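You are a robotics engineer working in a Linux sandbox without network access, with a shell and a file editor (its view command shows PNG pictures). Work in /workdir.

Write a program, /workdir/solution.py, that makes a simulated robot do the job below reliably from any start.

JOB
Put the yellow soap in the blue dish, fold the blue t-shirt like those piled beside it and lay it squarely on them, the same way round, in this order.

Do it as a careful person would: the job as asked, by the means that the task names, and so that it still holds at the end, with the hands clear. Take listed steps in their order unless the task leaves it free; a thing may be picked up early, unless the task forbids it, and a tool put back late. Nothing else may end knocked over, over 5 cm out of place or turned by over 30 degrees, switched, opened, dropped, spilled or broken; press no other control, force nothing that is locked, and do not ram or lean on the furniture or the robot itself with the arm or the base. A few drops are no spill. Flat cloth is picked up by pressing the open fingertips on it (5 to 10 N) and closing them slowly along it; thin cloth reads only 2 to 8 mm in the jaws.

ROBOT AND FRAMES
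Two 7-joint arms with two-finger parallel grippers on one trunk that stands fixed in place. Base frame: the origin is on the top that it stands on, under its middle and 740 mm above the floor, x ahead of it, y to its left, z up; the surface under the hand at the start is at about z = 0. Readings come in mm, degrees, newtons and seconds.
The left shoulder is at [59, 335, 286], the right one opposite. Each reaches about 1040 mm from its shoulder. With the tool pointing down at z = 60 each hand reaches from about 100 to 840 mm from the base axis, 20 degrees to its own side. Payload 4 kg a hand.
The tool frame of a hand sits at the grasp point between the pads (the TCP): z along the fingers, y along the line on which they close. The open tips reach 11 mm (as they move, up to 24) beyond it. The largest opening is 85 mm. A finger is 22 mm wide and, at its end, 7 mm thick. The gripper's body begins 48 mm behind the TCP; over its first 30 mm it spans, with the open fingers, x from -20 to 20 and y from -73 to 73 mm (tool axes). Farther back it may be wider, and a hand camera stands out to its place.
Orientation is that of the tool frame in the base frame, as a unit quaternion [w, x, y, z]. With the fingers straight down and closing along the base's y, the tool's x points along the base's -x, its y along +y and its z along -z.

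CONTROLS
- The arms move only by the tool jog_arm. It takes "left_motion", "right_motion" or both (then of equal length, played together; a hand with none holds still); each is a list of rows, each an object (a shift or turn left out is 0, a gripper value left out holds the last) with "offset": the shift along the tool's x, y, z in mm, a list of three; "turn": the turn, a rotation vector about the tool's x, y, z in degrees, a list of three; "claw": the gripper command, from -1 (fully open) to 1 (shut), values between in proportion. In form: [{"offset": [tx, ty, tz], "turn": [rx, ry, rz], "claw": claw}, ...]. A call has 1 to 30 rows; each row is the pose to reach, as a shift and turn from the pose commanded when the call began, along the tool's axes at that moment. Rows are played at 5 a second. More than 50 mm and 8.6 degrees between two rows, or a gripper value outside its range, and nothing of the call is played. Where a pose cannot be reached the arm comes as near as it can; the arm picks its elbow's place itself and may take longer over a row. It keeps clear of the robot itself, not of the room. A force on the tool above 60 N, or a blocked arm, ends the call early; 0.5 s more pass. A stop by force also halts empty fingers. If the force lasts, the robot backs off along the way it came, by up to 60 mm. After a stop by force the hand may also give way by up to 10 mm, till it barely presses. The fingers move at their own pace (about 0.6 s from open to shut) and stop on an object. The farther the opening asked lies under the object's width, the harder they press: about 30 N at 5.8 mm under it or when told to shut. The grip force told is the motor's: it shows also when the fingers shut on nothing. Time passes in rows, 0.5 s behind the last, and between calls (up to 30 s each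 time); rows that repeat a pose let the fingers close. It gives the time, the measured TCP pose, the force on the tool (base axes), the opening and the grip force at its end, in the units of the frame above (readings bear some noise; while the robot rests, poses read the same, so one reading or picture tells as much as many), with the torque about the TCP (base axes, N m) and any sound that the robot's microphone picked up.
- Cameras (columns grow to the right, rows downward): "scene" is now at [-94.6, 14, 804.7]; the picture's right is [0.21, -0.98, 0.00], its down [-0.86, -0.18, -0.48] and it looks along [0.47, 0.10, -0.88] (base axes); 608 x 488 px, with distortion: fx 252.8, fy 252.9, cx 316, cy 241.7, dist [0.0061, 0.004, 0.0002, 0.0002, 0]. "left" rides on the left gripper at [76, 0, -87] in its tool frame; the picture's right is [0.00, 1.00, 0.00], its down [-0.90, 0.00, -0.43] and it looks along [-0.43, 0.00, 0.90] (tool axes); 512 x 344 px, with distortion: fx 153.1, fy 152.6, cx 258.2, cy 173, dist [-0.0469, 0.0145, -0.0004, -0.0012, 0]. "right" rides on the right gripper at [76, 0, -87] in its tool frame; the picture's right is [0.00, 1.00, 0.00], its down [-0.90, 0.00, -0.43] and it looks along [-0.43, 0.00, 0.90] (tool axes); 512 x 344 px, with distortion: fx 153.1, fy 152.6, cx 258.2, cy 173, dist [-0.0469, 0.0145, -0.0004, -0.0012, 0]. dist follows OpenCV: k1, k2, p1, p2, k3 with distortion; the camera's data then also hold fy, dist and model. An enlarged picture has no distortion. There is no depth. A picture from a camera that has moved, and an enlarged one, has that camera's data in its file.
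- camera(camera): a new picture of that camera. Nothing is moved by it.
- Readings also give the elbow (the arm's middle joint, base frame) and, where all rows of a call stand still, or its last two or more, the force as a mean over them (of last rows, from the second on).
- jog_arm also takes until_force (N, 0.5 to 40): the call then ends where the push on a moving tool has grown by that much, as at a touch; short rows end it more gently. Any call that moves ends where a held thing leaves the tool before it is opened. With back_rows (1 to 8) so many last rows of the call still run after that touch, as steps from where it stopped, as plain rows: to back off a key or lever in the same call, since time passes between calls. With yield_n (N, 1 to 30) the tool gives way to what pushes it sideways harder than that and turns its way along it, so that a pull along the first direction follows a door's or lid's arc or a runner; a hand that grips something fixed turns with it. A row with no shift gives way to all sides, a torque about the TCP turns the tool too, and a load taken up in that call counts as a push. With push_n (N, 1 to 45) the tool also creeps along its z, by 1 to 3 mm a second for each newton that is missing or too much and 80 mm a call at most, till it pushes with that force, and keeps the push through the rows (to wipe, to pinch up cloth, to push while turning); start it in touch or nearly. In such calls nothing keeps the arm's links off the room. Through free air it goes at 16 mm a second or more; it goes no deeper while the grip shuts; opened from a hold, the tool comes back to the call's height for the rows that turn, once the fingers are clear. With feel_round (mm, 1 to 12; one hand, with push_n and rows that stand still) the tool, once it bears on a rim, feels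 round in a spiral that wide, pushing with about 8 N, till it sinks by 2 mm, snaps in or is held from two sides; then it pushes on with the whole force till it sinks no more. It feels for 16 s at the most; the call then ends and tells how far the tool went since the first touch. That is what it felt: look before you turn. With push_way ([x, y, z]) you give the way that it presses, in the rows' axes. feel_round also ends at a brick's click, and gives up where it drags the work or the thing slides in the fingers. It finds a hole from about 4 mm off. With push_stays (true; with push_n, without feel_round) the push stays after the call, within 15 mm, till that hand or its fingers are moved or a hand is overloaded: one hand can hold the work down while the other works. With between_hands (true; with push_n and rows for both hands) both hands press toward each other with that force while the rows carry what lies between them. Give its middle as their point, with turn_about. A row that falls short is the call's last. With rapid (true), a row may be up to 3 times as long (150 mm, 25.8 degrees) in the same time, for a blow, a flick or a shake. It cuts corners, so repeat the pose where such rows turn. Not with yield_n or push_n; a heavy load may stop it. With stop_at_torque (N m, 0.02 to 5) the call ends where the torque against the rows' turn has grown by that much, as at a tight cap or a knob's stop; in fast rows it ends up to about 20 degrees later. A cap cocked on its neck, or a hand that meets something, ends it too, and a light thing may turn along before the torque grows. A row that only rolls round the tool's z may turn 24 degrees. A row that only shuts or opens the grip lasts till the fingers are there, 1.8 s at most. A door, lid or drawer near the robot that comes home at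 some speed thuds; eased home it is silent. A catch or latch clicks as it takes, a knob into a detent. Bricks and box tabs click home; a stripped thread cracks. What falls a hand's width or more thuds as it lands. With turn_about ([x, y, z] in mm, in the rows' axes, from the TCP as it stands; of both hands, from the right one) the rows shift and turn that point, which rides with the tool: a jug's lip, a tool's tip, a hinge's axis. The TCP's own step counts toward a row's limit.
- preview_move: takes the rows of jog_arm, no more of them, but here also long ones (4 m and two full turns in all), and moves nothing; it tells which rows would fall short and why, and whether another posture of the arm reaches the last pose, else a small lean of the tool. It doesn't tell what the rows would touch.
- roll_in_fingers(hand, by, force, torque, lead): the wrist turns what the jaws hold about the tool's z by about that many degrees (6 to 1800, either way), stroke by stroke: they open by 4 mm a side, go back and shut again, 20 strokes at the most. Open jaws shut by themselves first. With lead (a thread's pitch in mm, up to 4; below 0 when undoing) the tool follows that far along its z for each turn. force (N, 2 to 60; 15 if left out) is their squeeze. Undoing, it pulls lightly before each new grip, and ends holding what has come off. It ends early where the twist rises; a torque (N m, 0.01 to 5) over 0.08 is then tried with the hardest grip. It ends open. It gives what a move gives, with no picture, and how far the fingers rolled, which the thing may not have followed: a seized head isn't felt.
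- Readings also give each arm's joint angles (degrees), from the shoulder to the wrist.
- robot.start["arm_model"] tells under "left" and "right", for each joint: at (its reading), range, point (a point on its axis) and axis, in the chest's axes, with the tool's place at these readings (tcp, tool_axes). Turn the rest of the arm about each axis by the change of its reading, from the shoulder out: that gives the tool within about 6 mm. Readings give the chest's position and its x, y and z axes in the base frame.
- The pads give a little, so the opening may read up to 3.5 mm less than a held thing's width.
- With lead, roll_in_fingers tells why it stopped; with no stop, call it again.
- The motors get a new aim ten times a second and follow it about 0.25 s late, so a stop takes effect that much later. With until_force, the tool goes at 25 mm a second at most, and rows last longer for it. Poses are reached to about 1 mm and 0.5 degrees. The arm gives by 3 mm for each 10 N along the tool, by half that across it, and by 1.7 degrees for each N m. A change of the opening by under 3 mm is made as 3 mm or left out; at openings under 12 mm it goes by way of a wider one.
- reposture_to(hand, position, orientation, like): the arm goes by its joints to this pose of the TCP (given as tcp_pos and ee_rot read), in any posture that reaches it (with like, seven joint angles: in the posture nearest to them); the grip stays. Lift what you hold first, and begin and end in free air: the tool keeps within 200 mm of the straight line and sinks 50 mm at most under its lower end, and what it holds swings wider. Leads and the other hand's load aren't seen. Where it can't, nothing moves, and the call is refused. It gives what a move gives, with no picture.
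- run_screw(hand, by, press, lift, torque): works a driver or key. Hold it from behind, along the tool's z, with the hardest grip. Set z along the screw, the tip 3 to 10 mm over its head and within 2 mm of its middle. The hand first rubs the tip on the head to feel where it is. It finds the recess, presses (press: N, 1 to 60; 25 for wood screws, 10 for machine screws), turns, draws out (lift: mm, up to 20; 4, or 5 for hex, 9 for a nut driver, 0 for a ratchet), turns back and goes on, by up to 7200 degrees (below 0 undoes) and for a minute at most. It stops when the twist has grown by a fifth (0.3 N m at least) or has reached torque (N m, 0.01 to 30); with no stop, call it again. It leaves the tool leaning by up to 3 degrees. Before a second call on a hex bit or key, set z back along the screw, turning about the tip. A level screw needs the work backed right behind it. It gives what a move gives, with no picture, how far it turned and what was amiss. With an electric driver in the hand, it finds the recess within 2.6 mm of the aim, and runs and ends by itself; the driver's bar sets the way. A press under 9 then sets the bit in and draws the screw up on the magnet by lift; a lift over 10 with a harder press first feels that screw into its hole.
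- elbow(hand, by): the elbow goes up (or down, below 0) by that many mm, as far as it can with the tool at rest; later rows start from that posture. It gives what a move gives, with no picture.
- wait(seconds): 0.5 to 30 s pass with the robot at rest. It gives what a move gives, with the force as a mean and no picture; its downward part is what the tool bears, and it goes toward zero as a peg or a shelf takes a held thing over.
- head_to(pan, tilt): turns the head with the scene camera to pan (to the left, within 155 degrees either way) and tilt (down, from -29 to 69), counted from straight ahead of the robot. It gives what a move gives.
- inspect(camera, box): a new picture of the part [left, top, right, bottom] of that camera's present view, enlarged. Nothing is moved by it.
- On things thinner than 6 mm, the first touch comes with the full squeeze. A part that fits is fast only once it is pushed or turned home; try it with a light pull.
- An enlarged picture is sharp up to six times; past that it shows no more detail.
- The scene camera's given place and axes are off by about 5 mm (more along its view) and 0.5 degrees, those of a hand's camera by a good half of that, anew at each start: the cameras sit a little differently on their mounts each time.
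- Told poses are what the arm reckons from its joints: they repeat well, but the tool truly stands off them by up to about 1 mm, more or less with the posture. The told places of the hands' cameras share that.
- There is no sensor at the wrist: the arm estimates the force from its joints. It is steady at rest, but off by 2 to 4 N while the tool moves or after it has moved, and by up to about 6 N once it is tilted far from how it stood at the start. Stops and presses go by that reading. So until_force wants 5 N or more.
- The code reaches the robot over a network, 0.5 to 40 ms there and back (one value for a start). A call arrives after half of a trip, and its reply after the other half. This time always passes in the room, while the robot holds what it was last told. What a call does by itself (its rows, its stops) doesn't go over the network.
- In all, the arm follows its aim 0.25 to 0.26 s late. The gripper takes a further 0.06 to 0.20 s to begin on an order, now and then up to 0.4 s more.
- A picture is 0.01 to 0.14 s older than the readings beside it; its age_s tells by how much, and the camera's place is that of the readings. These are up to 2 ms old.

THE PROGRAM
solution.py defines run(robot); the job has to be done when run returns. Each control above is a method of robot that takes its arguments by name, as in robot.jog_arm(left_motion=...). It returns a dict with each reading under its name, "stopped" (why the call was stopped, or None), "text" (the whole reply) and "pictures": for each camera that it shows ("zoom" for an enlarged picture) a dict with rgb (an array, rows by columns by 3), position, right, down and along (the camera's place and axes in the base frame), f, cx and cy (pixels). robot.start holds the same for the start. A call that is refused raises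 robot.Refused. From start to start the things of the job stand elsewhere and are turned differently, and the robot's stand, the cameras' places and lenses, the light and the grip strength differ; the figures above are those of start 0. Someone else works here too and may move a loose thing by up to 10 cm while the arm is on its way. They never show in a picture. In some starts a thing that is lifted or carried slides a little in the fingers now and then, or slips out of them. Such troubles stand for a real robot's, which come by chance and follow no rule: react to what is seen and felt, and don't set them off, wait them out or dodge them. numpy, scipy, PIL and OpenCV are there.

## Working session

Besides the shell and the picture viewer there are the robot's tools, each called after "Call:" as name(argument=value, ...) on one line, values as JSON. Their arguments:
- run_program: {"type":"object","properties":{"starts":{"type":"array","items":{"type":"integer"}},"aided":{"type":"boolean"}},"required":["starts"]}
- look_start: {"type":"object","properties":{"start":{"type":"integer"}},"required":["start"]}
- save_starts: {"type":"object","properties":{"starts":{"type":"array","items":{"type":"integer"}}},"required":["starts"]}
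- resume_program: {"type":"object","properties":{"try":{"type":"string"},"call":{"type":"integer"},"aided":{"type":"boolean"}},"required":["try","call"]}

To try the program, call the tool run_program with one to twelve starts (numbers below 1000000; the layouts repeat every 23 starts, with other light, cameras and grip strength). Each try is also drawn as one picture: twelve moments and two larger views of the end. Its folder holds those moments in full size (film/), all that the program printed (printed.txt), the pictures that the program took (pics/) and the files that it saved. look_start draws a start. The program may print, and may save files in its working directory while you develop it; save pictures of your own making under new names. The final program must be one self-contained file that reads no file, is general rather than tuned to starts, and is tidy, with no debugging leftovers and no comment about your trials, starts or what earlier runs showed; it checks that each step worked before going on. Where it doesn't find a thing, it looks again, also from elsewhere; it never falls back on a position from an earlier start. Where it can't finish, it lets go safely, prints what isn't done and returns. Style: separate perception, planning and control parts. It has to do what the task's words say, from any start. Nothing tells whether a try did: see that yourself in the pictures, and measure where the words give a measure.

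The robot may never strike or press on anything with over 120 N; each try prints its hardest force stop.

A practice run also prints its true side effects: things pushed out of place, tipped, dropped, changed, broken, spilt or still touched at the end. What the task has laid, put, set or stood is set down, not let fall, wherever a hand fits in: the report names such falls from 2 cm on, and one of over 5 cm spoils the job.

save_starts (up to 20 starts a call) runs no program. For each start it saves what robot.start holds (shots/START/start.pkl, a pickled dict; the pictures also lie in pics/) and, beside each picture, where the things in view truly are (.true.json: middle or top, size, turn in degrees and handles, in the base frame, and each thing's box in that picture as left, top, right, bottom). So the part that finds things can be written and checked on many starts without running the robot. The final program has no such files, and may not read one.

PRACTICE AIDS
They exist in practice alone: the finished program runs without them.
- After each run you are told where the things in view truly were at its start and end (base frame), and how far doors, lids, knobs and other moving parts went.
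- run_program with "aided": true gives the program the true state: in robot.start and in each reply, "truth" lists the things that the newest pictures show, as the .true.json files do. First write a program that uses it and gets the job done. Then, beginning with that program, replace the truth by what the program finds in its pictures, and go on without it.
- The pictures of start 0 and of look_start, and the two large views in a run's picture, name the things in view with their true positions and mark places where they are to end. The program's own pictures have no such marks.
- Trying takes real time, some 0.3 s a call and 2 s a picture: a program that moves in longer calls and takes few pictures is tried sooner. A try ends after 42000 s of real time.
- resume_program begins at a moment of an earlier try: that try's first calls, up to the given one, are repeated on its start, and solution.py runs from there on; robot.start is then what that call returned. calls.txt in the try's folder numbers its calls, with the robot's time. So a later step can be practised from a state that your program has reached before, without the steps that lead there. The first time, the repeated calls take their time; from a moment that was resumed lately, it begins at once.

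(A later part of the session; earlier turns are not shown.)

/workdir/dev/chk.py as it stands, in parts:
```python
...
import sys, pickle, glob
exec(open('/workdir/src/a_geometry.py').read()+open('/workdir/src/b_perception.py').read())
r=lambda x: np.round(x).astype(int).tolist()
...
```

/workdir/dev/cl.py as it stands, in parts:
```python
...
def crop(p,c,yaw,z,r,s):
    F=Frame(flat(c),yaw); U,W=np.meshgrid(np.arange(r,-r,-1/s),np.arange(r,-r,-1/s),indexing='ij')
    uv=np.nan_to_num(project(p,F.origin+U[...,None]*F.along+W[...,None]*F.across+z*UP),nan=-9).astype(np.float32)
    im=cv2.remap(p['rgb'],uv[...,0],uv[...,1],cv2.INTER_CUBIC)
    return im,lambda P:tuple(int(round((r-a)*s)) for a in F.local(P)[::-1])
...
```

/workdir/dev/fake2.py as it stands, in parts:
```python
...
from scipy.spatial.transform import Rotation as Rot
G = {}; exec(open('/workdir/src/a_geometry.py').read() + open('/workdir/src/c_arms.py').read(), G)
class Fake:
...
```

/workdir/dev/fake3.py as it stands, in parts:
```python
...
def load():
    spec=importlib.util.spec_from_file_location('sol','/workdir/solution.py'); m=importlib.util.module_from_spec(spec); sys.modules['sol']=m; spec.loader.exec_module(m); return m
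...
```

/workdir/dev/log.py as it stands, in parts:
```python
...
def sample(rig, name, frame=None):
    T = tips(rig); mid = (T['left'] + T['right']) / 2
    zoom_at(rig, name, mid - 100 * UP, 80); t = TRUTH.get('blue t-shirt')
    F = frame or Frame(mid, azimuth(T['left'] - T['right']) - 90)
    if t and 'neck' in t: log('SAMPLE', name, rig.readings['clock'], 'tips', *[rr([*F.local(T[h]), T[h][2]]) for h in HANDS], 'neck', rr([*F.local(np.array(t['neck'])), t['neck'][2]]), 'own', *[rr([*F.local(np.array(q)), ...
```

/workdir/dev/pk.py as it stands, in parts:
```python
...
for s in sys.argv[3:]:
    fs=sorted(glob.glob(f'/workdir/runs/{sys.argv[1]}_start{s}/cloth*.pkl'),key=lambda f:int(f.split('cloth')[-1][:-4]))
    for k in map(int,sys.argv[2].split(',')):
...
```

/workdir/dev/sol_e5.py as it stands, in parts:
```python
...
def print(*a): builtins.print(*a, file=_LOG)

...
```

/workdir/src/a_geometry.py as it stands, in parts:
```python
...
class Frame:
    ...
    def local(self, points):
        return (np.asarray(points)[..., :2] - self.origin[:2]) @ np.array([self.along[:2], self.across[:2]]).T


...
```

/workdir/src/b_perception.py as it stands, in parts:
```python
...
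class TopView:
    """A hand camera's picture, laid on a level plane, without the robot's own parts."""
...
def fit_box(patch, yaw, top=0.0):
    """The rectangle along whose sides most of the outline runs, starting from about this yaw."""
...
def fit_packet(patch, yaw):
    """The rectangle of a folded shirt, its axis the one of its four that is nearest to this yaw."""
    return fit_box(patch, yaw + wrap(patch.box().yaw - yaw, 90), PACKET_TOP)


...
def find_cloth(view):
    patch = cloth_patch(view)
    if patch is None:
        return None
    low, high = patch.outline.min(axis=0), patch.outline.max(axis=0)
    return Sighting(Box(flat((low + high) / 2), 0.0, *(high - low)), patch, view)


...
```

View /workdir/dev/m.png

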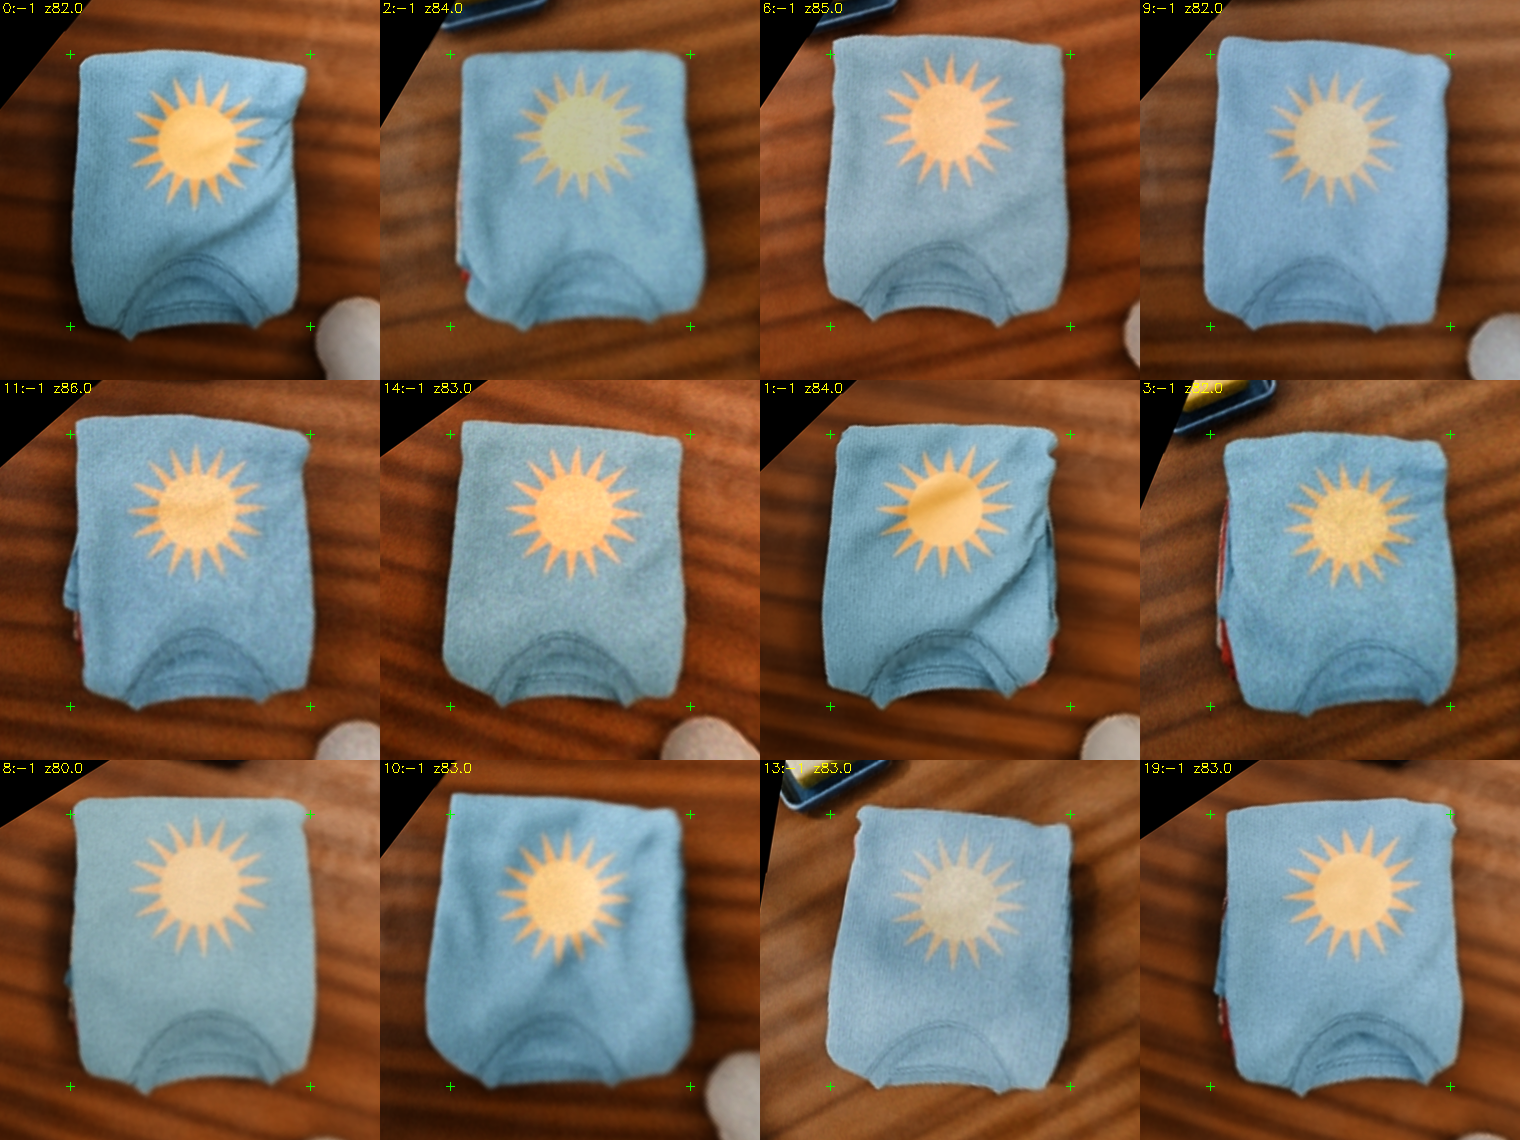

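```bash
cd /workdir; cat > dev/sym.py <<'EOF'
"""sym.py RUN starts: widths of the strip and where the neck sits in it, and in the packet"""
import sys, pickle, glob
exec(open('/workdir/src/a_geometry.py').read()+open('/workdir/src/b_perception.py').read())
r=lambda x: np.round(x).astype(int).tolist()
for s in sys.argv[2:]:
    fs=sorted(glob.glob(f'/workdir/runs/{sys.argv[1]}_start{s}/cloth*.pkl'),key=lambda f:int(f.split('cloth')[-1][:-4])); out=[]
    for k,nm in ((2,'strip'),(3,'hem'),(4,'turned')):
        D=pickle.load(open(fs[k],'rb')); S=find_cloth(TopView(D['picture'],D['balls'],D['height'])); b=fit_box(S.patch,4) if k==2 else fit_packet(S.patch,0); L=b.local(S.patch.outline); t=D['truth']['blue t-shirt']
        def w(u):
            m=np.abs(L[:,0]-u)<12; return r([L[m,1].min(),L[m,1].max()])
        us=(-0.35,0,0.42) if k==2 else (-0.35,0.35)
        out.append(f"{nm} y{b.yaw:.0f} {b.length:.0f} "+''.join(str(w(u*b.length)).replace(' ','') for u in us)+f" neck {b.local(np.array(t['neck']))[1]:.0f} hem {r(b.local(np.array(t['own_corners'][:2]))[:,1])}")
    print(s,*out,sep=' | ')
EOF
python dev/sym.py 019 0 2 6 9 11 14 1 3 8 10 13 19; python dev/sym.py 017 4 5 7 10 12 16; for s in 2 3 8 19 6 13; do grep -h SAMPLE runs/019_start$s/log.txt | cut -c8-150; done
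```

```text
0 | strip y4 486 [-97,99][-98,98][-95,94] neck 9 hem [15, -21] | hem y5 238 [-98,102][-101,102] neck 2 hem [26, -23] | turned y-4 236 [-101,102][-100,94] neck -4 hem [-25, 15]
2 | strip y4 486 [-102,100][-101,100][-98,98] neck 14 hem [24, -20] | hem y4 241 [-98,99][-102,102] neck 10 hem [22, -25] | turned y-3 240 [-101,102][-98,91] neck -7 hem [-19, 23]
6 | strip y3 485 [-99,100][-102,100][-99,99] neck 0 hem [22, -23] | hem y3 242 [-99,98][-102,103] neck -0 hem [25, -30] | turned y-4 240 [-100,101][-94,94] neck -3 hem [-26, 19]
9 | strip y8 484 [-101,101][-103,101][-100,101] neck 5 hem [26, -25] | hem y8 234 [-95,102][-105,105] neck 3 hem [41, -27] | turned y-4 236 [-102,104][-101,94] neck -10 hem [-39, 16]
11 | strip y3 487 [-101,102][-103,102][-98,100] neck 3 hem [28, -21] | hem y3 237 [-106,105][-107,107] neck 10 hem [28, -63] | turned y-4 238 [-103,105][-104,105] neck -14 hem [-28, 54]
14 | strip y4 488 [-102,100][-102,101][-101,101] neck 9 hem [24, -26] | hem y5 240 [-100,101][-104,103] neck 11 hem [28, -32] | turned y-4 239 [-101,101][-101,98] neck -8 hem [-25, 33]
1 | strip y4 485 [-99,96][-99,99][-95,94] neck 6 hem [25, -16] | hem y6 237 [-97,96][-100,99] neck 8 hem [30, -20] | turned y-4 235 [-98,100][-94,95] neck -8 hem [-29, 19]
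3 | strip y5 487 [-101,99][-102,101][-97,98] neck 17 hem [23, -20] | hem y3 235 [-102,99][-101,105] neck 18 hem [31, -28] | turned y-3 239 [-100,102][-97,98] neck -18 hem [-29, 27]
8 | strip y5 487 [-99,100][-100,99][-98,99] neck 4 hem [27, -25] | hem y5 236 [-105,105][-105,106] neck 15 hem [20, -45] | turned y-5 238 [-104,103][-104,102] neck -24 hem [-26, 29]
10 | strip y4 485 [-105,103][-105,104][-99,102] neck 13 hem [32, -20] | hem y3 234 [-107,102][-107,106] neck 13 hem [36, -40] | turned y-4 236 [-105,108][-102,102] neck -14 hem [-35, 33]
13 | strip y3 488 [-100,98][-100,99][-94,97] neck 2 hem [21, -9] | hem y2 228 [-96,97][-98,102] neck 1 hem [21, -25] | turned y-3 238 [-99,99][-96,94] neck -6 hem [-24, 17]
19 | strip y5 488 [-106,104][-104,103][-100,98] neck 13 hem [23, -23] | hem y5 237 [-106,106][-107,108] neck 15 hem [21, -55] | turned y-5 238 [-104,105][-106,103] neck -17 hem [-22, 47]
4 | strip y3 488 [-107,109][-107,105][-106,107] neck 8 hem [37, -34] | hem y1 237 [-113,115][-112,114] neck 16 hem [25, -66] | turned y-4 239 [-112,111][-116,111] neck -15 hem [-23, 65]
5 | strip y4 481 [-102,102][-105,104][-103,107] neck 7 hem [40, -35] | hem y5 237 [-103,104][-106,106] neck 4 hem [41, -38] | turned y-4 236 [-105,106][-100,96] neck -5 hem [-41, 27]
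7 | strip y5 494 [-109,110][-108,106][-107,106] neck -4 hem [46, -29] | hem y6 242 [-109,105][-111,110] neck -2 hem [44, -31] | turned y-5 241 [-109,110][-106,105] neck 3 hem [-44, 29]
10 | strip y3 484 [-106,107][-108,107][-107,108] neck 7 hem [39, -36] | hem y5 230 [-110,107][-106,107] neck 15 hem [42, -54] | turned y-8 232 [-104,104][-105,106] neck -12 hem [-39, 46]
12 | strip y3 489 [-104,107][-105,102][-104,106] neck -7 hem [35, -34] | hem y3 243 [-108,109][-108,109] neck -1 hem [27, -48] | turned y-5 244 [-108,108][-106,103] neck -8 hem [-36, 35]
16 | strip y4 484 [-107,109][-105,103][-104,106] neck 13 hem [36, -37] | hem y6 236 [-104,106][-107,107] neck 11 hem [40, -43] | turned y-4 236 [-106,106][-106,102] neck -12 hem [-42, 36]
l00 282.0 tips [-122, 63, 293] [-123, -63, 295] neck [-135, -15, 70] own [-121, -53, 66] [-103, 59, 75] [-140, -44, 151] [-114, 54, 149]
l01 285.4 tips [99, 61, 60] [97, -63, 66] neck [-115, -14, 43] own [-92, -65, 59] [-85, 60, 46] [-41, -48, 68] [-34, 49, 56]
l00 275.7 tips [-124, 65, 293] [-125, -64, 294] neck [-136, -30, 66] own [-121, -52, 73] [-113, 36, 95] [-144, -31, 138] [-116, 53, 157]
l01 279.0 tips [99, 63, 59] [97, -63, 65] neck [-119, -37, 37] own [-90, -61, 55] [-57, 36, 49] [-51, -36, 61] [-16, 51, 54]
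l00 294.0 tips [-123, 69, 290] [-124, -67, 290] neck [-129, -23, 62] own [-113, -65, 73] [-109, 36, 93] [-137, -44, 133] [-114, 40, 151]
l01 297.3 tips [98, 67, 57] [97, -66, 64] neck [-118, -27, 43] own [-93, -79, 48] [-59, 32, 51] [-54, -46, 65] [-14, 32, 50]
l00 285.4 tips [-124, 69, 292] [-123, -67, 292] neck [-129, -20, 63] own [-114, -35, 82] [-108, 50, 94] [-137, -30, 143] [-119, 47, 168]
l01 288.7 tips [97, 65, 59] [96, -68, 64] neck [-116, -28, 43] own [-80, -57, 44] [-52, 56, 46] [-47, -34, 65] [-9, 39, 51]
l00 272.9 tips [-123, 63, 294] [-125, -62, 294] neck [-139, 1, 75] own [-116, -41, 78] [-111, 44, 81] [-142, -54, 173] [-121, 47, 153]
l01 276.4 tips [99, 61, 60] [98, -62, 64] neck [-112, 5, 43] own [-88, -49, 47] [-70, 49, 45] [-25, -52, 66] [-19, 37, 57]
l00 264.8 tips [-122, 64, 293] [-122, -61, 291] neck [-136, 3, 67] own [-117, -60, 70] [-110, 49, 84] [-145, -29, 135] [-115, 66, 156]
l01 269.4 tips [98, 61, 58] [96, -63, 64] neck [-121, 10, 39] own [-99, -67, 52] [-69, 64, 45] [-56, -30, 60] [-28, 47, 54]
```

```bash
cd /workdir; cat > dev/sf.py <<'EOF'
"""sf.py RUN ks starts: sightings during the side folds, with the true neck and corners"""
import sys; sys.path.insert(0,'/workdir/dev')
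from cl import *
ims=[]; size,r=380,300
for s in sys.argv[3:]:
    fs=sorted(glob.glob(f'/workdir/runs/{sys.argv[1]}_start{s}/cloth*.pkl'),key=lambda f:int(f.split('cloth')[-1][:-4]))
    for k in map(int,sys.argv[2].split(',')):
        D=pickle.load(open(fs[k-1],'rb')); t=D['truth']['blue t-shirt']
        im,px=crop(D['picture'],np.array([320,t['neck'][1]+15,0]),4,D['height'],r,size/2/r); im=cv2.resize(im,(size,size))
        g=im.astype(np.float32); m=np.percentile(g[size//3:2*size//3,size//3:2*size//3,1],70); im=np.clip(255*(g/m*0.8)**2,0,255).astype(np.uint8)
        for q in t['own_corners']: cv2.circle(im,px(np.array(q)),3,(255,0,0),-1)
        cv2.circle(im,px(np.array(t['neck'])),3,(255,255,0),-1)
        cv2.putText(im,f"{s}:{k} neck {t['neck'][:2]}",(2,12),0,.45,(255,255,0)); ims.append(im)
while len(ims)%4: ims.append(ims[0]*0)
cv2.imwrite('/workdir/dev/m.png',np.vstack([np.hstack(ims[i:i+4]) for i in range(0,len(ims),4)])[:,:,::-1])
EOF
python dev/sf.py 019 2,3 3 19 6 13
```

```text
(no output)
```

View /workdir/dev/m.png

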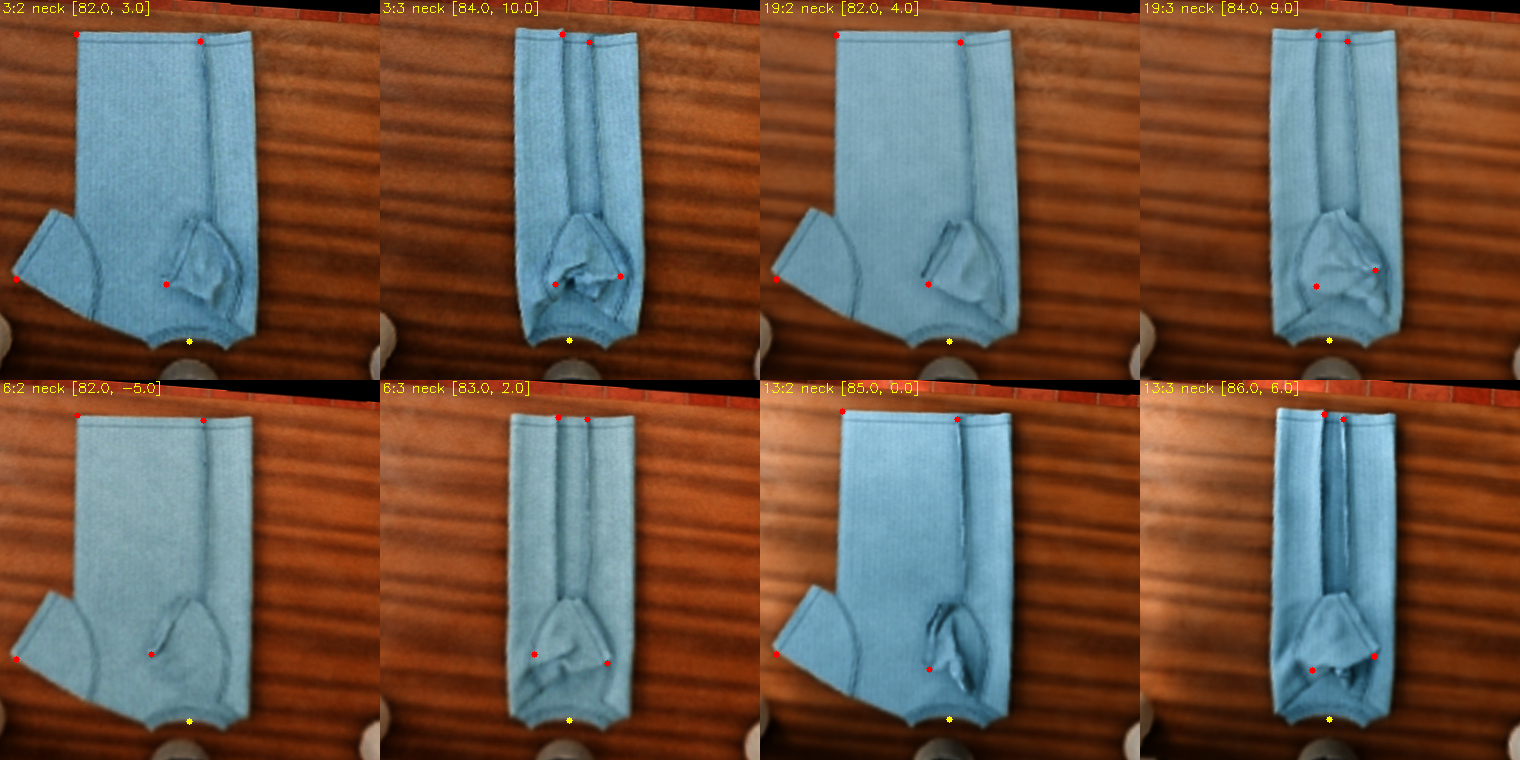

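```bash
cd /workdir; python - <<'EOF'
import pickle,glob,cv2,numpy as np
for run,S in (('017',(4,5,7,10,12,13)),('019',(0,2,6,9,11,14,1,3))):
    for s in S:
        fs=sorted(glob.glob(f'runs/{run}_start{s}/cloth*.pkl'),key=lambda f:int(f.split('cloth')[-1][:-4]))
        print(run,s,[pickle.load(open(f,'rb'))['truth']['blue t-shirt']['top_z'] for f in fs],end=' ; ')
ims=[]
for s in (0,6,11,1):
    im=cv2.imread(f'runs/019_start{s}/film.png'); ims.append(im[600:,:]); 
print(im.shape)
ims=[cv2.resize(cv2.imread(f'runs/019_start{s}/v_l01.png'),(400,400)) for s in (0,6,11,3,13,2)]
cv2.imwrite('dev/m.png',np.vstack([np.hstack(ims[:3]),np.hstack(ims[3:])]))
EOF
```

```text
017 4 [7.0, 25.0, 25.0, 36.0, 35.0, 80.0] ; 017 5 [7.0, 24.0, 33.0, 36.0, 33.0, 84.0] ; 017 7 [7.0, 36.0, 34.0, 34.0, 34.0, 80.0] ; 017 10 [7.0, 32.0, 31.0, 40.0, 36.0, 81.0] ; 017 12 [7.0, 20.0, 29.0, 34.0, 31.0, 79.0] ; 017 13 [7.0, 33.0, 27.0, 39.0, 38.0, 73.0] ; 019 0 [7.0, 38.0, 33.0, 39.0, 39.0, 82.0] ; 019 2 [7.0, 33.0, 34.0, 34.0, 34.0, 84.0] ; 019 6 [7.0, 18.0, 28.0, 36.0, 34.0, 85.0] ; 019 9 [7.0, 35.0, 40.0, 36.0, 37.0, 82.0] ; 019 11 [7.0, 32.0, 29.0, 34.0, 32.0, 86.0] ; 019 14 [7.0, 24.0, 24.0, 34.0, 33.0, 83.0] ; 019 1 [7.0, 27.0, 34.0, 36.0, 34.0, 84.0] ; 019 3 [7.0, 36.0, 38.0, 39.0, 37.0, 82.0] ; (1000, 1280, 3)
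```

View /workdir/dev/m.png

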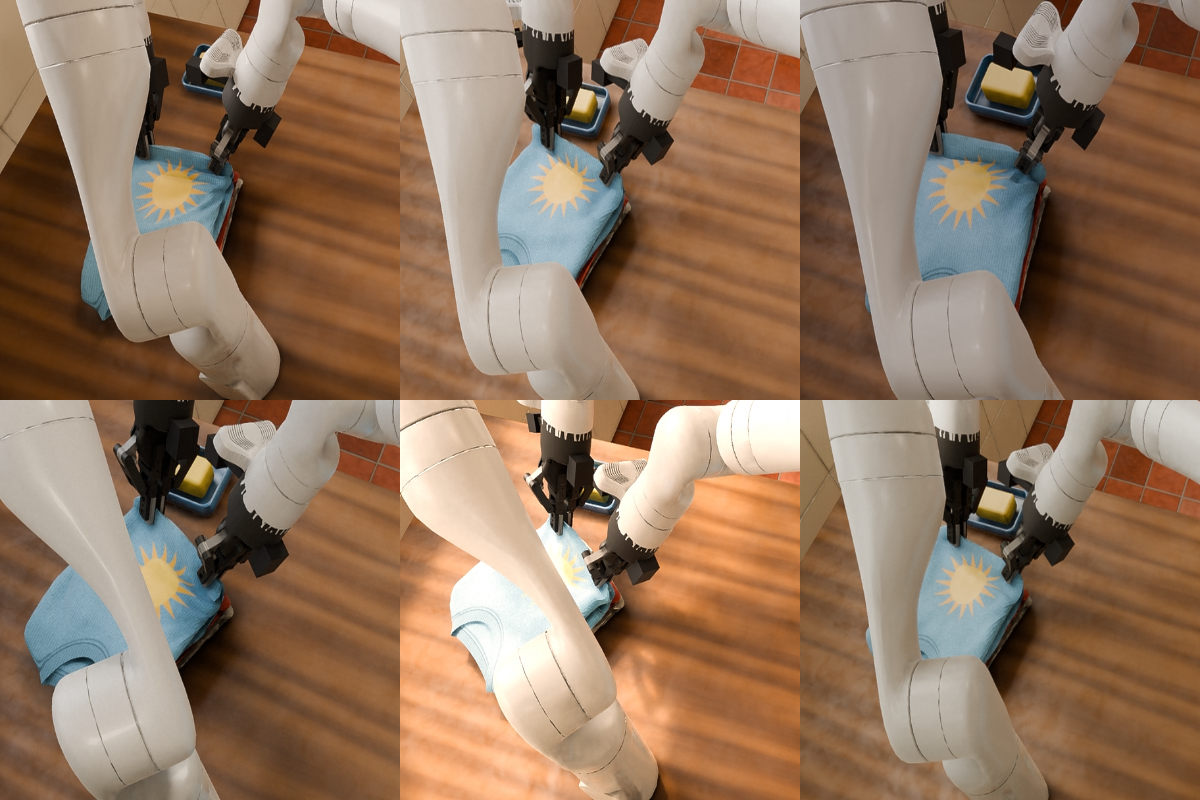

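```bash
cd /workdir; wc -l src/*; cat src/build.sh; cat src/a_geometry.py
```

```text
  136 src/a_geometry.py
  282 src/b_perception.py
    3 src/build.sh
  192 src/c_arms.py
  167 src/d_plans.py
  181 src/e_control.py
  225 src/f_job.py
 1186 total
#!/bin/sh
# build.sh [overlay]: solution.py from the parts, with a practice overlay if given
cd /workdir; cat src/a_geometry.py src/b_perception.py src/c_arms.py src/d_plans.py src/e_control.py src/f_job.py $@ > solution.py
"""Put the soap in the dish, fold the t-shirt and lay it on the pile.

The parts, in order: geometry, perception, planning, control, and the steps of the job.
Lengths are in mm and angles in degrees, in the base frame; the table top is z = 0.
"""
import contextlib
import itertools
import math
from dataclasses import dataclass, replace

import cv2
import numpy as np
from scipy.spatial.transform import Rotation

HANDS = ('left', 'right')
SIDE = {'left': 1, 'right': -1}
OTHER = {'left': 'right', 'right': 'left'}
FULL_OPENING = 85.0


class Failure(Exception):
    """A step of the job cannot be done."""


# ======================================================================== geometry

UP = np.array([0.0, 0.0, 1.0])


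def flat(point):
    return np.array([point[0], point[1], 0.0])


def unit(vector):
    return np.asarray(vector, float) / np.linalg.norm(vector)


def heading(angle):
    return np.array([math.cos(math.radians(angle)), math.sin(math.radians(angle)), 0.0])


def azimuth(vector):
    return math.degrees(math.atan2(vector[1], vector[0]))


def wrap(angle, period=360.0):
    return (angle + period / 2) % period - period / 2


def turn(axis, angle):
    return Rotation.from_rotvec(np.asarray(axis, float) * angle, degrees=True)


@dataclass
class Frame:
    """Axes on the table: u runs along the yaw and v to the left of it."""
    origin: np.ndarray
    yaw: float

    @property
    def along(self):
        return heading(self.yaw)

    @property
    def across(self):
        return heading(self.yaw + 90)

    def point(self, u, v, z=0.0):
        return flat(self.origin) + u * self.along + v * self.across + z * UP

    def local(self, points):
        return (np.asarray(points)[..., :2] - self.origin[:2]) @ np.array([self.along[:2], self.across[:2]]).T


@dataclass
class Box(Frame):
    """A rectangle about the origin, with the height of its top."""
    length: float = 0.0
    width: float = 0.0
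    top: float = 0.0

    def corners(self):
        return np.array([self.point(a * self.length / 2, b * self.width / 2)
                         for a, b in ((1, 1), (1, -1), (-1, -1), (-1, 1))])

    def outside(self, points):
        """How far the points lie outside the rectangle; negative inside it."""
        return (np.abs(self.local(points)) - [self.length / 2, self.width / 2]).max(axis=-1)

    def facing(self, yaw):
        """The same rectangle, its axis reversed if that brings it nearer to this yaw."""
        return replace(self, yaw=yaw + wrap(self.yaw - yaw, 180))


@dataclass
class Pose:
    """A pose of the TCP, with the opening to ask for (None keeps the last)."""
    position: np.ndarray
    rotation: Rotation
    opening: float = None

    def shifted(self, shift, opening=None):
        return Pose(self.position + shift, self.rotation, self.opening if opening is None else opening)

    def angle_to(self, other):
        return math.degrees((self.rotation.inv() * other.rotation).magnitude())

    def flipped(self):
        """The same grip with the two fingers exchanged."""
        return replace(self, rotation=self.rotation * turn(UP, 180))


def fingertip_pose(tip, closing, opening, pointing=-UP):
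    """The pose that has the middle of the fingertips at `tip`, closing along `closing`."""
    x = unit(np.cross(closing, pointing))
    rotation = Rotation.from_matrix(np.array([x, np.cross(pointing, x), pointing]).T)
    beyond_tcp = 24.3 - 13.3 * (opening / FULL_OPENING) ** 2.2
    return Pose(tip - beyond_tcp * pointing, rotation, opening)


def in_steps(starts, paths, step, step_turn=8.0):
    """Cut the hands' paths (equally many poses each) into rows that are played together."""
    rows = {hand: [] for hand in paths}
    now = dict(starts)
    for goals in zip(*paths.values()):
        legs = {hand: (goal, goal.position - now[hand].position,
                       (now[hand].rotation.inv() * goal.rotation).as_rotvec(degrees=True))
                for hand, goal in zip(paths, goals)}
        count = max(1, *(math.ceil(max(np.linalg.norm(shift) / step, np.linalg.norm(twist) / step_turn))
                         for _, shift, twist in legs.values()))
        for hand, (goal, shift, twist) in legs.items():
            rows[hand] += [Pose(now[hand].position + shift * k / count,
                                now[hand].rotation * turn(twist, k / count), goal.opening)
                           for k in range(1, count + 1)]
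            now[hand] = goal
    return rows
```

```bash
cd /workdir; cat src/b_perception.py
```

```text
# ======================================================================== perception

CELL = 2.0
ABOVE_FINGERS = 0.12
RED = 0.14
SOAP_TOP, DISH_TOP, PACKET_TOP, PILE_GUESS, PILE_EDGE = 26.0, 18.0, 20.0, 40.0, 10.0
CORNER_MARGIN, CUFF_MARGIN = 20.0, 42.0


def disc(radius):
    size = 2 * round(radius / CELL) + 1
    return cv2.getStructuringElement(cv2.MORPH_ELLIPSE, (size, size))


def grow(mask, radius):
    return cv2.dilate(mask.astype(np.uint8), disc(radius)) > 0


def drop_thin(mask, radius):
    return cv2.morphologyEx(mask.astype(np.uint8), cv2.MORPH_OPEN, disc(radius)) > 0


@dataclass
class Patch:
    """A connected part of a top view: its cells, its outline on the table, and whether all of it is in view."""
    mask: np.ndarray
    outline: np.ndarray
    whole: bool

    @property
    def area(self):
        return self.mask.sum() * CELL ** 2

    def box(self, top=0.0):
        """The smallest rectangle round it, with the long side as its axis."""
        centre, (length, width), yaw = cv2.minAreaRect(self.outline.astype(np.float32))
        if length < width:
            length, width, yaw = width, length, yaw + 90
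        return Box(flat(centre), yaw, length + CELL, width + CELL, top)


@dataclass
class Sighting:
    box: Box
    patch: Patch
    view: 'TopView'


class TopView:
    """A hand camera's picture, laid on a level plane, without the robot's own parts."""

    def __init__(self, picture, balls, height, reach=560.0):
        self.picture, self.balls, self.height = picture, balls, height
        camera = np.asarray(picture['position'], float)
        self.corner = camera[:2] - reach
        steps = np.arange(0, 2 * reach, CELL)
        self.cells = np.stack(np.meshgrid(steps, steps), axis=-1) + self.corner
        rays = np.dstack([self.cells, np.full(self.cells.shape[:2], height)]) - camera
        depth = np.maximum(rays @ picture['along'], 1.0)
        x, y = rays @ picture['right'] / depth, rays @ picture['down'] / depth
        k1, k2, p1, p2, k3 = picture['dist']
        r2 = x * x + y * y
        radial = 1 + r2 * (k1 + r2 * (k2 + r2 * k3))
        column = picture['cx'] + picture['f'] * (x * radial + 2 * p1 * x * y + p2 * (r2 + 2 * x * x))
        row = picture['cy'] + picture['fy'] * (y * radial + p1 * (r2 + 2 * y * y) + 2 * p2 * x * y)
        seen = ((r2 < 4) & (y < ABOVE_FINGERS) & (row >= 0) & (column >= 0)
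                & (column <= picture['rgb'].shape[1] - 1)).astype(np.uint8)
        for ball, radius in balls:
            if ball[2] < camera[2] - 2 * radius:
                scale = (camera[2] - height) / (camera[2] - ball[2])
                centre = (camera[:2] + (ball - camera)[:2] * scale - self.corner) / CELL
                cv2.circle(seen, tuple(round(c) for c in centre), round(radius * scale / CELL), 0, -1)
        self.seen = cv2.copyMakeBorder(seen[1:-1, 1:-1], 1, 1, 1, 1, cv2.BORDER_CONSTANT, value=0) > 0
        smooth = cv2.GaussianBlur(picture['rgb'].astype(np.float32), (0, 0), 0.7) + 4
        self.red, self.green, self.blue = cv2.split(cv2.remap(
            smooth, column.astype(np.float32), row.astype(np.float32), cv2.INTER_LINEAR, borderMode=cv2.BORDER_REPLICATE))
        self.greenness, self.blueness = np.log(self.green / self.red), np.log(self.blue / self.red)
        self.redness = self.blueness - 2 * self.greenness

    def at(self, height):
        return TopView(self.picture, self.balls, height)

    def patches(self, mask, least_area):
        """The connected parts of the mask with their holes filled, the largest first."""
        contours, _ = cv2.findContours((mask & self.seen).astype(np.uint8), cv2.RETR_EXTERNAL, cv2.CHAIN_APPROX_NONE)
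        unseen, found = grow(~self.seen, 4), []
        for contour in sorted(contours, key=cv2.contourArea, reverse=True):
            if cv2.contourArea(contour) * CELL ** 2 >= least_area:
                filled = cv2.drawContours(np.zeros(mask.shape, np.uint8), [contour], -1, 1, -1) > 0
                found.append(Patch(filled, contour[:, 0] * CELL + self.corner, not (filled & unseen).any()))
        return found

    def sharpen(self, patch, feature, margin=8.0):
        """Move the outline to where the feature is halfway between the patch and its surroundings."""
        near = grow(patch.mask, margin)
        around = grow(near, 10) & ~near & self.seen
        if not around.any():
            return patch
        level = (np.median(feature[patch.mask]) + np.median(feature[around])) / 2
        core = ~grow(~patch.mask, margin)
        return (self.patches(drop_thin(core | near & (feature > level), 2), patch.area / 3) or [patch])[0]


def fit_box(patch, yaw, top=0.0):
    """The rectangle along whose sides most of the outline runs, starting from about this yaw."""
    points = patch.outline
    for _ in range(4):
        frame = Frame(flat(points.mean(axis=0)), yaw)
        local = frame.local(points)
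        low, high = np.percentile(local, [4, 96], axis=0)
        middle, half = (low + high) / 2, (high - low) / 2
        sides, slopes, weights = np.zeros((2, 2)), [], []
        for axis, end in itertools.product((0, 1), (0, 1)):
            run, level = local[:, 1 - axis] - middle[1 - axis], local[:, axis]
            on_side = (np.abs(run) < 0.8 * half[1 - axis]) & ((level > middle[axis]) == end)
            run, level = run[on_side], level[on_side]
            slope, sides[axis, end] = fit_line(run, level)
            slopes.append(slope if axis else -slope)
            weights.append(half[1 - axis] ** 2 / (2 + np.std(level - slope * run) ** 2))
        yaw += math.degrees(np.average(slopes, weights=weights))
    return Box(frame.point(*sides.mean(axis=1)), frame.yaw, *(sides[:, 1] - sides[:, 0] + CELL), top)


def fit_packet(patch, yaw):
    """The rectangle of a folded shirt, its axis the one of its four that is nearest to this yaw."""
    return fit_box(patch, yaw + wrap(patch.box().yaw - yaw, 90), PACKET_TOP)


def fit_line(x, y):
    """Slope and intercept of a line that outliers hardly move."""
    weights = np.ones(len(x))
    for _ in range(8):
        slope, intercept = np.polyfit(x, y, 1, w=weights)
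        weights = 1 / np.sqrt(np.maximum(np.abs(y - slope * x - intercept), 1.0))
    return slope, intercept


def find_pile(view):
    """The pile's top shirt; its axis runs from the collar to the folded edge, next to which the print lies."""
    for patch in view.patches(drop_thin(view.redness > RED, 4), 12000):
        level = np.percentile(view.redness[patch.mask], 60)
        hull = cv2.convexHull(np.argwhere(patch.mask)[:, ::-1].astype(np.int32))
        filled = cv2.fillConvexPoly(np.zeros(patch.mask.shape, np.uint8), hull, 1) > 0
        patch = view.patches(filled, 0)[0]
        box = patch.box()
        if not (130 < box.width and box.length < 330 and patch.area > 0.7 * box.length * box.width):
            continue
        print_cells = view.cells[drop_thin(filled & (view.redness < 0.2 * level), 14)]
        if len(print_cells) * CELL ** 2 > 1200:
            to_print = azimuth(print_cells.mean(axis=0) - box.origin[:2])
            return Sighting(fit_box(patch, to_print + wrap(box.yaw - to_print, 90), view.height), patch, view)
    return None


def find_dish(view):
    """The small, deep blue thing. What lies in it makes it paler."""
    for least in (0.1, 0.4):
        blue = (view.blueness > least) & (view.greenness > least / 2) & (view.blue > 30)
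        for patch in view.patches(drop_thin(blue, 2), 1500):
            box = patch.box()
            deep_blue = (view.blueness[patch.mask] > 0.5).sum() * CELL ** 2 > 200
            if 55 < box.width and box.length < 190 and (deep_blue or patch.whole):
                patch = view.sharpen(patch, view.blue - view.red)
                return Sighting(patch.box(view.height), patch, view)
    return None


def find_soap(view):
    """The pale yellow bar, brighter than what is round it; a shine in the dish counts only if there is nothing else."""
    pale = (view.greenness > -0.19) & (view.blueness < 0.02) & (view.green > np.median(view.green[view.seen]))
    bars = []
    for patch in view.patches(drop_thin(pale, 10), 1500):
        patch = view.sharpen(patch, view.green + view.red - np.maximum(4 * (view.blue - view.red), 0), 4)
        box, around = patch.box(view.height), grow(patch.mask, 24) & ~grow(patch.mask, 8) & view.seen
        if (25 < box.width < 72 and 45 < box.length < 115 and patch.area > 0.64 * box.length * box.width
                and around.any() and np.median(view.red[around]) < 0.87 * np.median(view.red[patch.mask])):
            bars.append(Sighting(box, patch, view))
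    return min(bars, key=lambda bar: (not bar.patch.whole, np.median(view.blueness[bar.patch.mask])), default=None)


def soap_lies_in(dish):
    """Whether the bar shows inside the sighted dish, clear of its rim."""
    soap = find_soap(dish.view.at(SOAP_TOP))
    return soap is not None and dish.box.outside(soap.patch.outline).max() < -2


def dish_is_at(view, dish):
    """Whether as much of the dish as is in view lies where it is expected."""
    free = view.seen & ~grow((view.greenness > -0.19) & (view.blueness < 0.2), 4)
    expected, blue = free & (dish.outside(view.cells) < 0), free & (view.blueness > 0.2) & (view.greenness > 0.1)
    blue &= dish.outside(view.cells) < 25
    return expected.sum() * CELL ** 2 > 2500 and (expected & blue).sum() > 0.78 * (expected | blue).sum()


def cloth_patch(view):
    """The light blue cloth."""
    bluish = (view.greenness > -0.04) & (view.blueness > -0.04) & (view.greenness < 0.32) & view.seen
    if not bluish.any():
        return None
    bright = view.green > 0.4 * np.percentile(view.green[bluish], 80)
    patches = [patch for patch in view.patches(drop_thin(bluish & bright, 4), 15000)
               if np.median(view.blueness[patch.mask]) > 0.0]
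    return view.sharpen(patches[0], np.where(bright, view.blue - view.red, -255), 6) if patches else None


def find_cloth(view):
    patch = cloth_patch(view)
    if patch is None:
        return None
    low, high = patch.outline.min(axis=0), patch.outline.max(axis=0)
    return Sighting(Box(flat((low + high) / 2), 0.0, *(high - low)), patch, view)


@dataclass
class Edge:
    """A point on the cloth's edge, and the way out across it."""
    point: np.ndarray
    outward: np.ndarray


def mirror_axis(outline):
    """The yaw from the collar to the hem of a shirt that lies open."""
    points = outline[::6] - outline[::6].mean(axis=0)

    def mismatch(yaw):
        local = Frame(np.zeros(3), yaw).local(points)
        local[:, 1] -= (local[:, 1].min() + local[:, 1].max()) / 2
        return np.linalg.norm(local[:, None] - local * [1, -1], axis=-1).min(axis=1).mean()

    yaw = min(np.arange(0.0, 180, 3), key=mismatch)
    local = Frame(np.zeros(3), yaw).local(points)
    sleeves = local[[local[:, 1].argmin(), local[:, 1].argmax()], 0].mean()
    return wrap(yaw + (180 if sleeves > (local[:, 0].min() + local[:, 0].max()) / 2 else 0))


def side_edge(outline, frame, side):
    """The straight edge on this side (1 is left) of the body's lower half: a point on it near the hem, and its yaw."""
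    u, v = frame.local(outline).T
    hem = np.percentile(u, 95)
    lower = (u < hem - 30) & (u > hem - 0.5 * (hem - u.min()))
    on_edge = lower & (side * (v - v[lower].mean()) > 0)
    slope, level = fit_line(u[on_edge] - hem, v[on_edge])
    return Frame(frame.point(hem, level + side * CELL / 2), frame.yaw + math.degrees(math.atan(slope)))


def end_of(outline, frame, v, end=1):
    """The u at which the cloth ends ahead (or behind, with end = -1) on the line v."""
    local = frame.local(outline)
    nearest = np.abs(local[:, 1] - v)
    levels = end * local[nearest < nearest.min() + 10, 0]
    return end * (np.median(levels[levels > levels.max() - 20]) + CELL / 2)


def find_hem_corner(outline, yaw, side):
    """The side edge next to the hem."""
    edge = side_edge(outline, Frame(np.zeros(3), yaw), side)
    return Edge(edge.point(end_of(outline, edge, -side * 25) - CORNER_MARGIN, 0), side * edge.across)


def find_cuff(outline, yaw, side):
    """The cuff next to its upper corner, if a sleeve stands out on this side."""
    edge = side_edge(outline, Frame(np.zeros(3), yaw), side)
    local = edge.local(outline)
    tip = local[np.argmax(side * local[:, 1])]
    distance = np.linalg.norm(local - tip, axis=1)
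    cuff, top = (local[(distance > 20) & (distance < 85) & (way * (local[:, 0] - tip[0]) > 5)] for way in (1, -1))
    if side * tip[1] < 40 or min(len(cuff), len(top)) < 10:
        return None
    (slope, level), (top_slope, top_level) = fit_line(*cuff.T), fit_line(*top.T)
    corner = np.clip((top_level - level) / (slope - top_slope), tip[0] - 20, tip[0] + 20)
    along = unit(edge.along + slope * edge.across)
    return Edge(edge.point(corner, level + slope * corner + side * CELL / 2) + CUFF_MARGIN * along,
                side * np.cross(UP, along))


def shows_print(packet, sighting):
    """Whether the shirt's print lies on top, in the half ahead of the packet's middle."""
    view = sighting.view
    cells = view.cells[drop_thin(sighting.patch.mask & (view.blueness < np.median(view.blueness[sighting.patch.mask]) - 0.2), 14)]
    return len(cells) * CELL ** 2 > 1200 and packet.local(cells.mean(axis=0))[0] > 0
```

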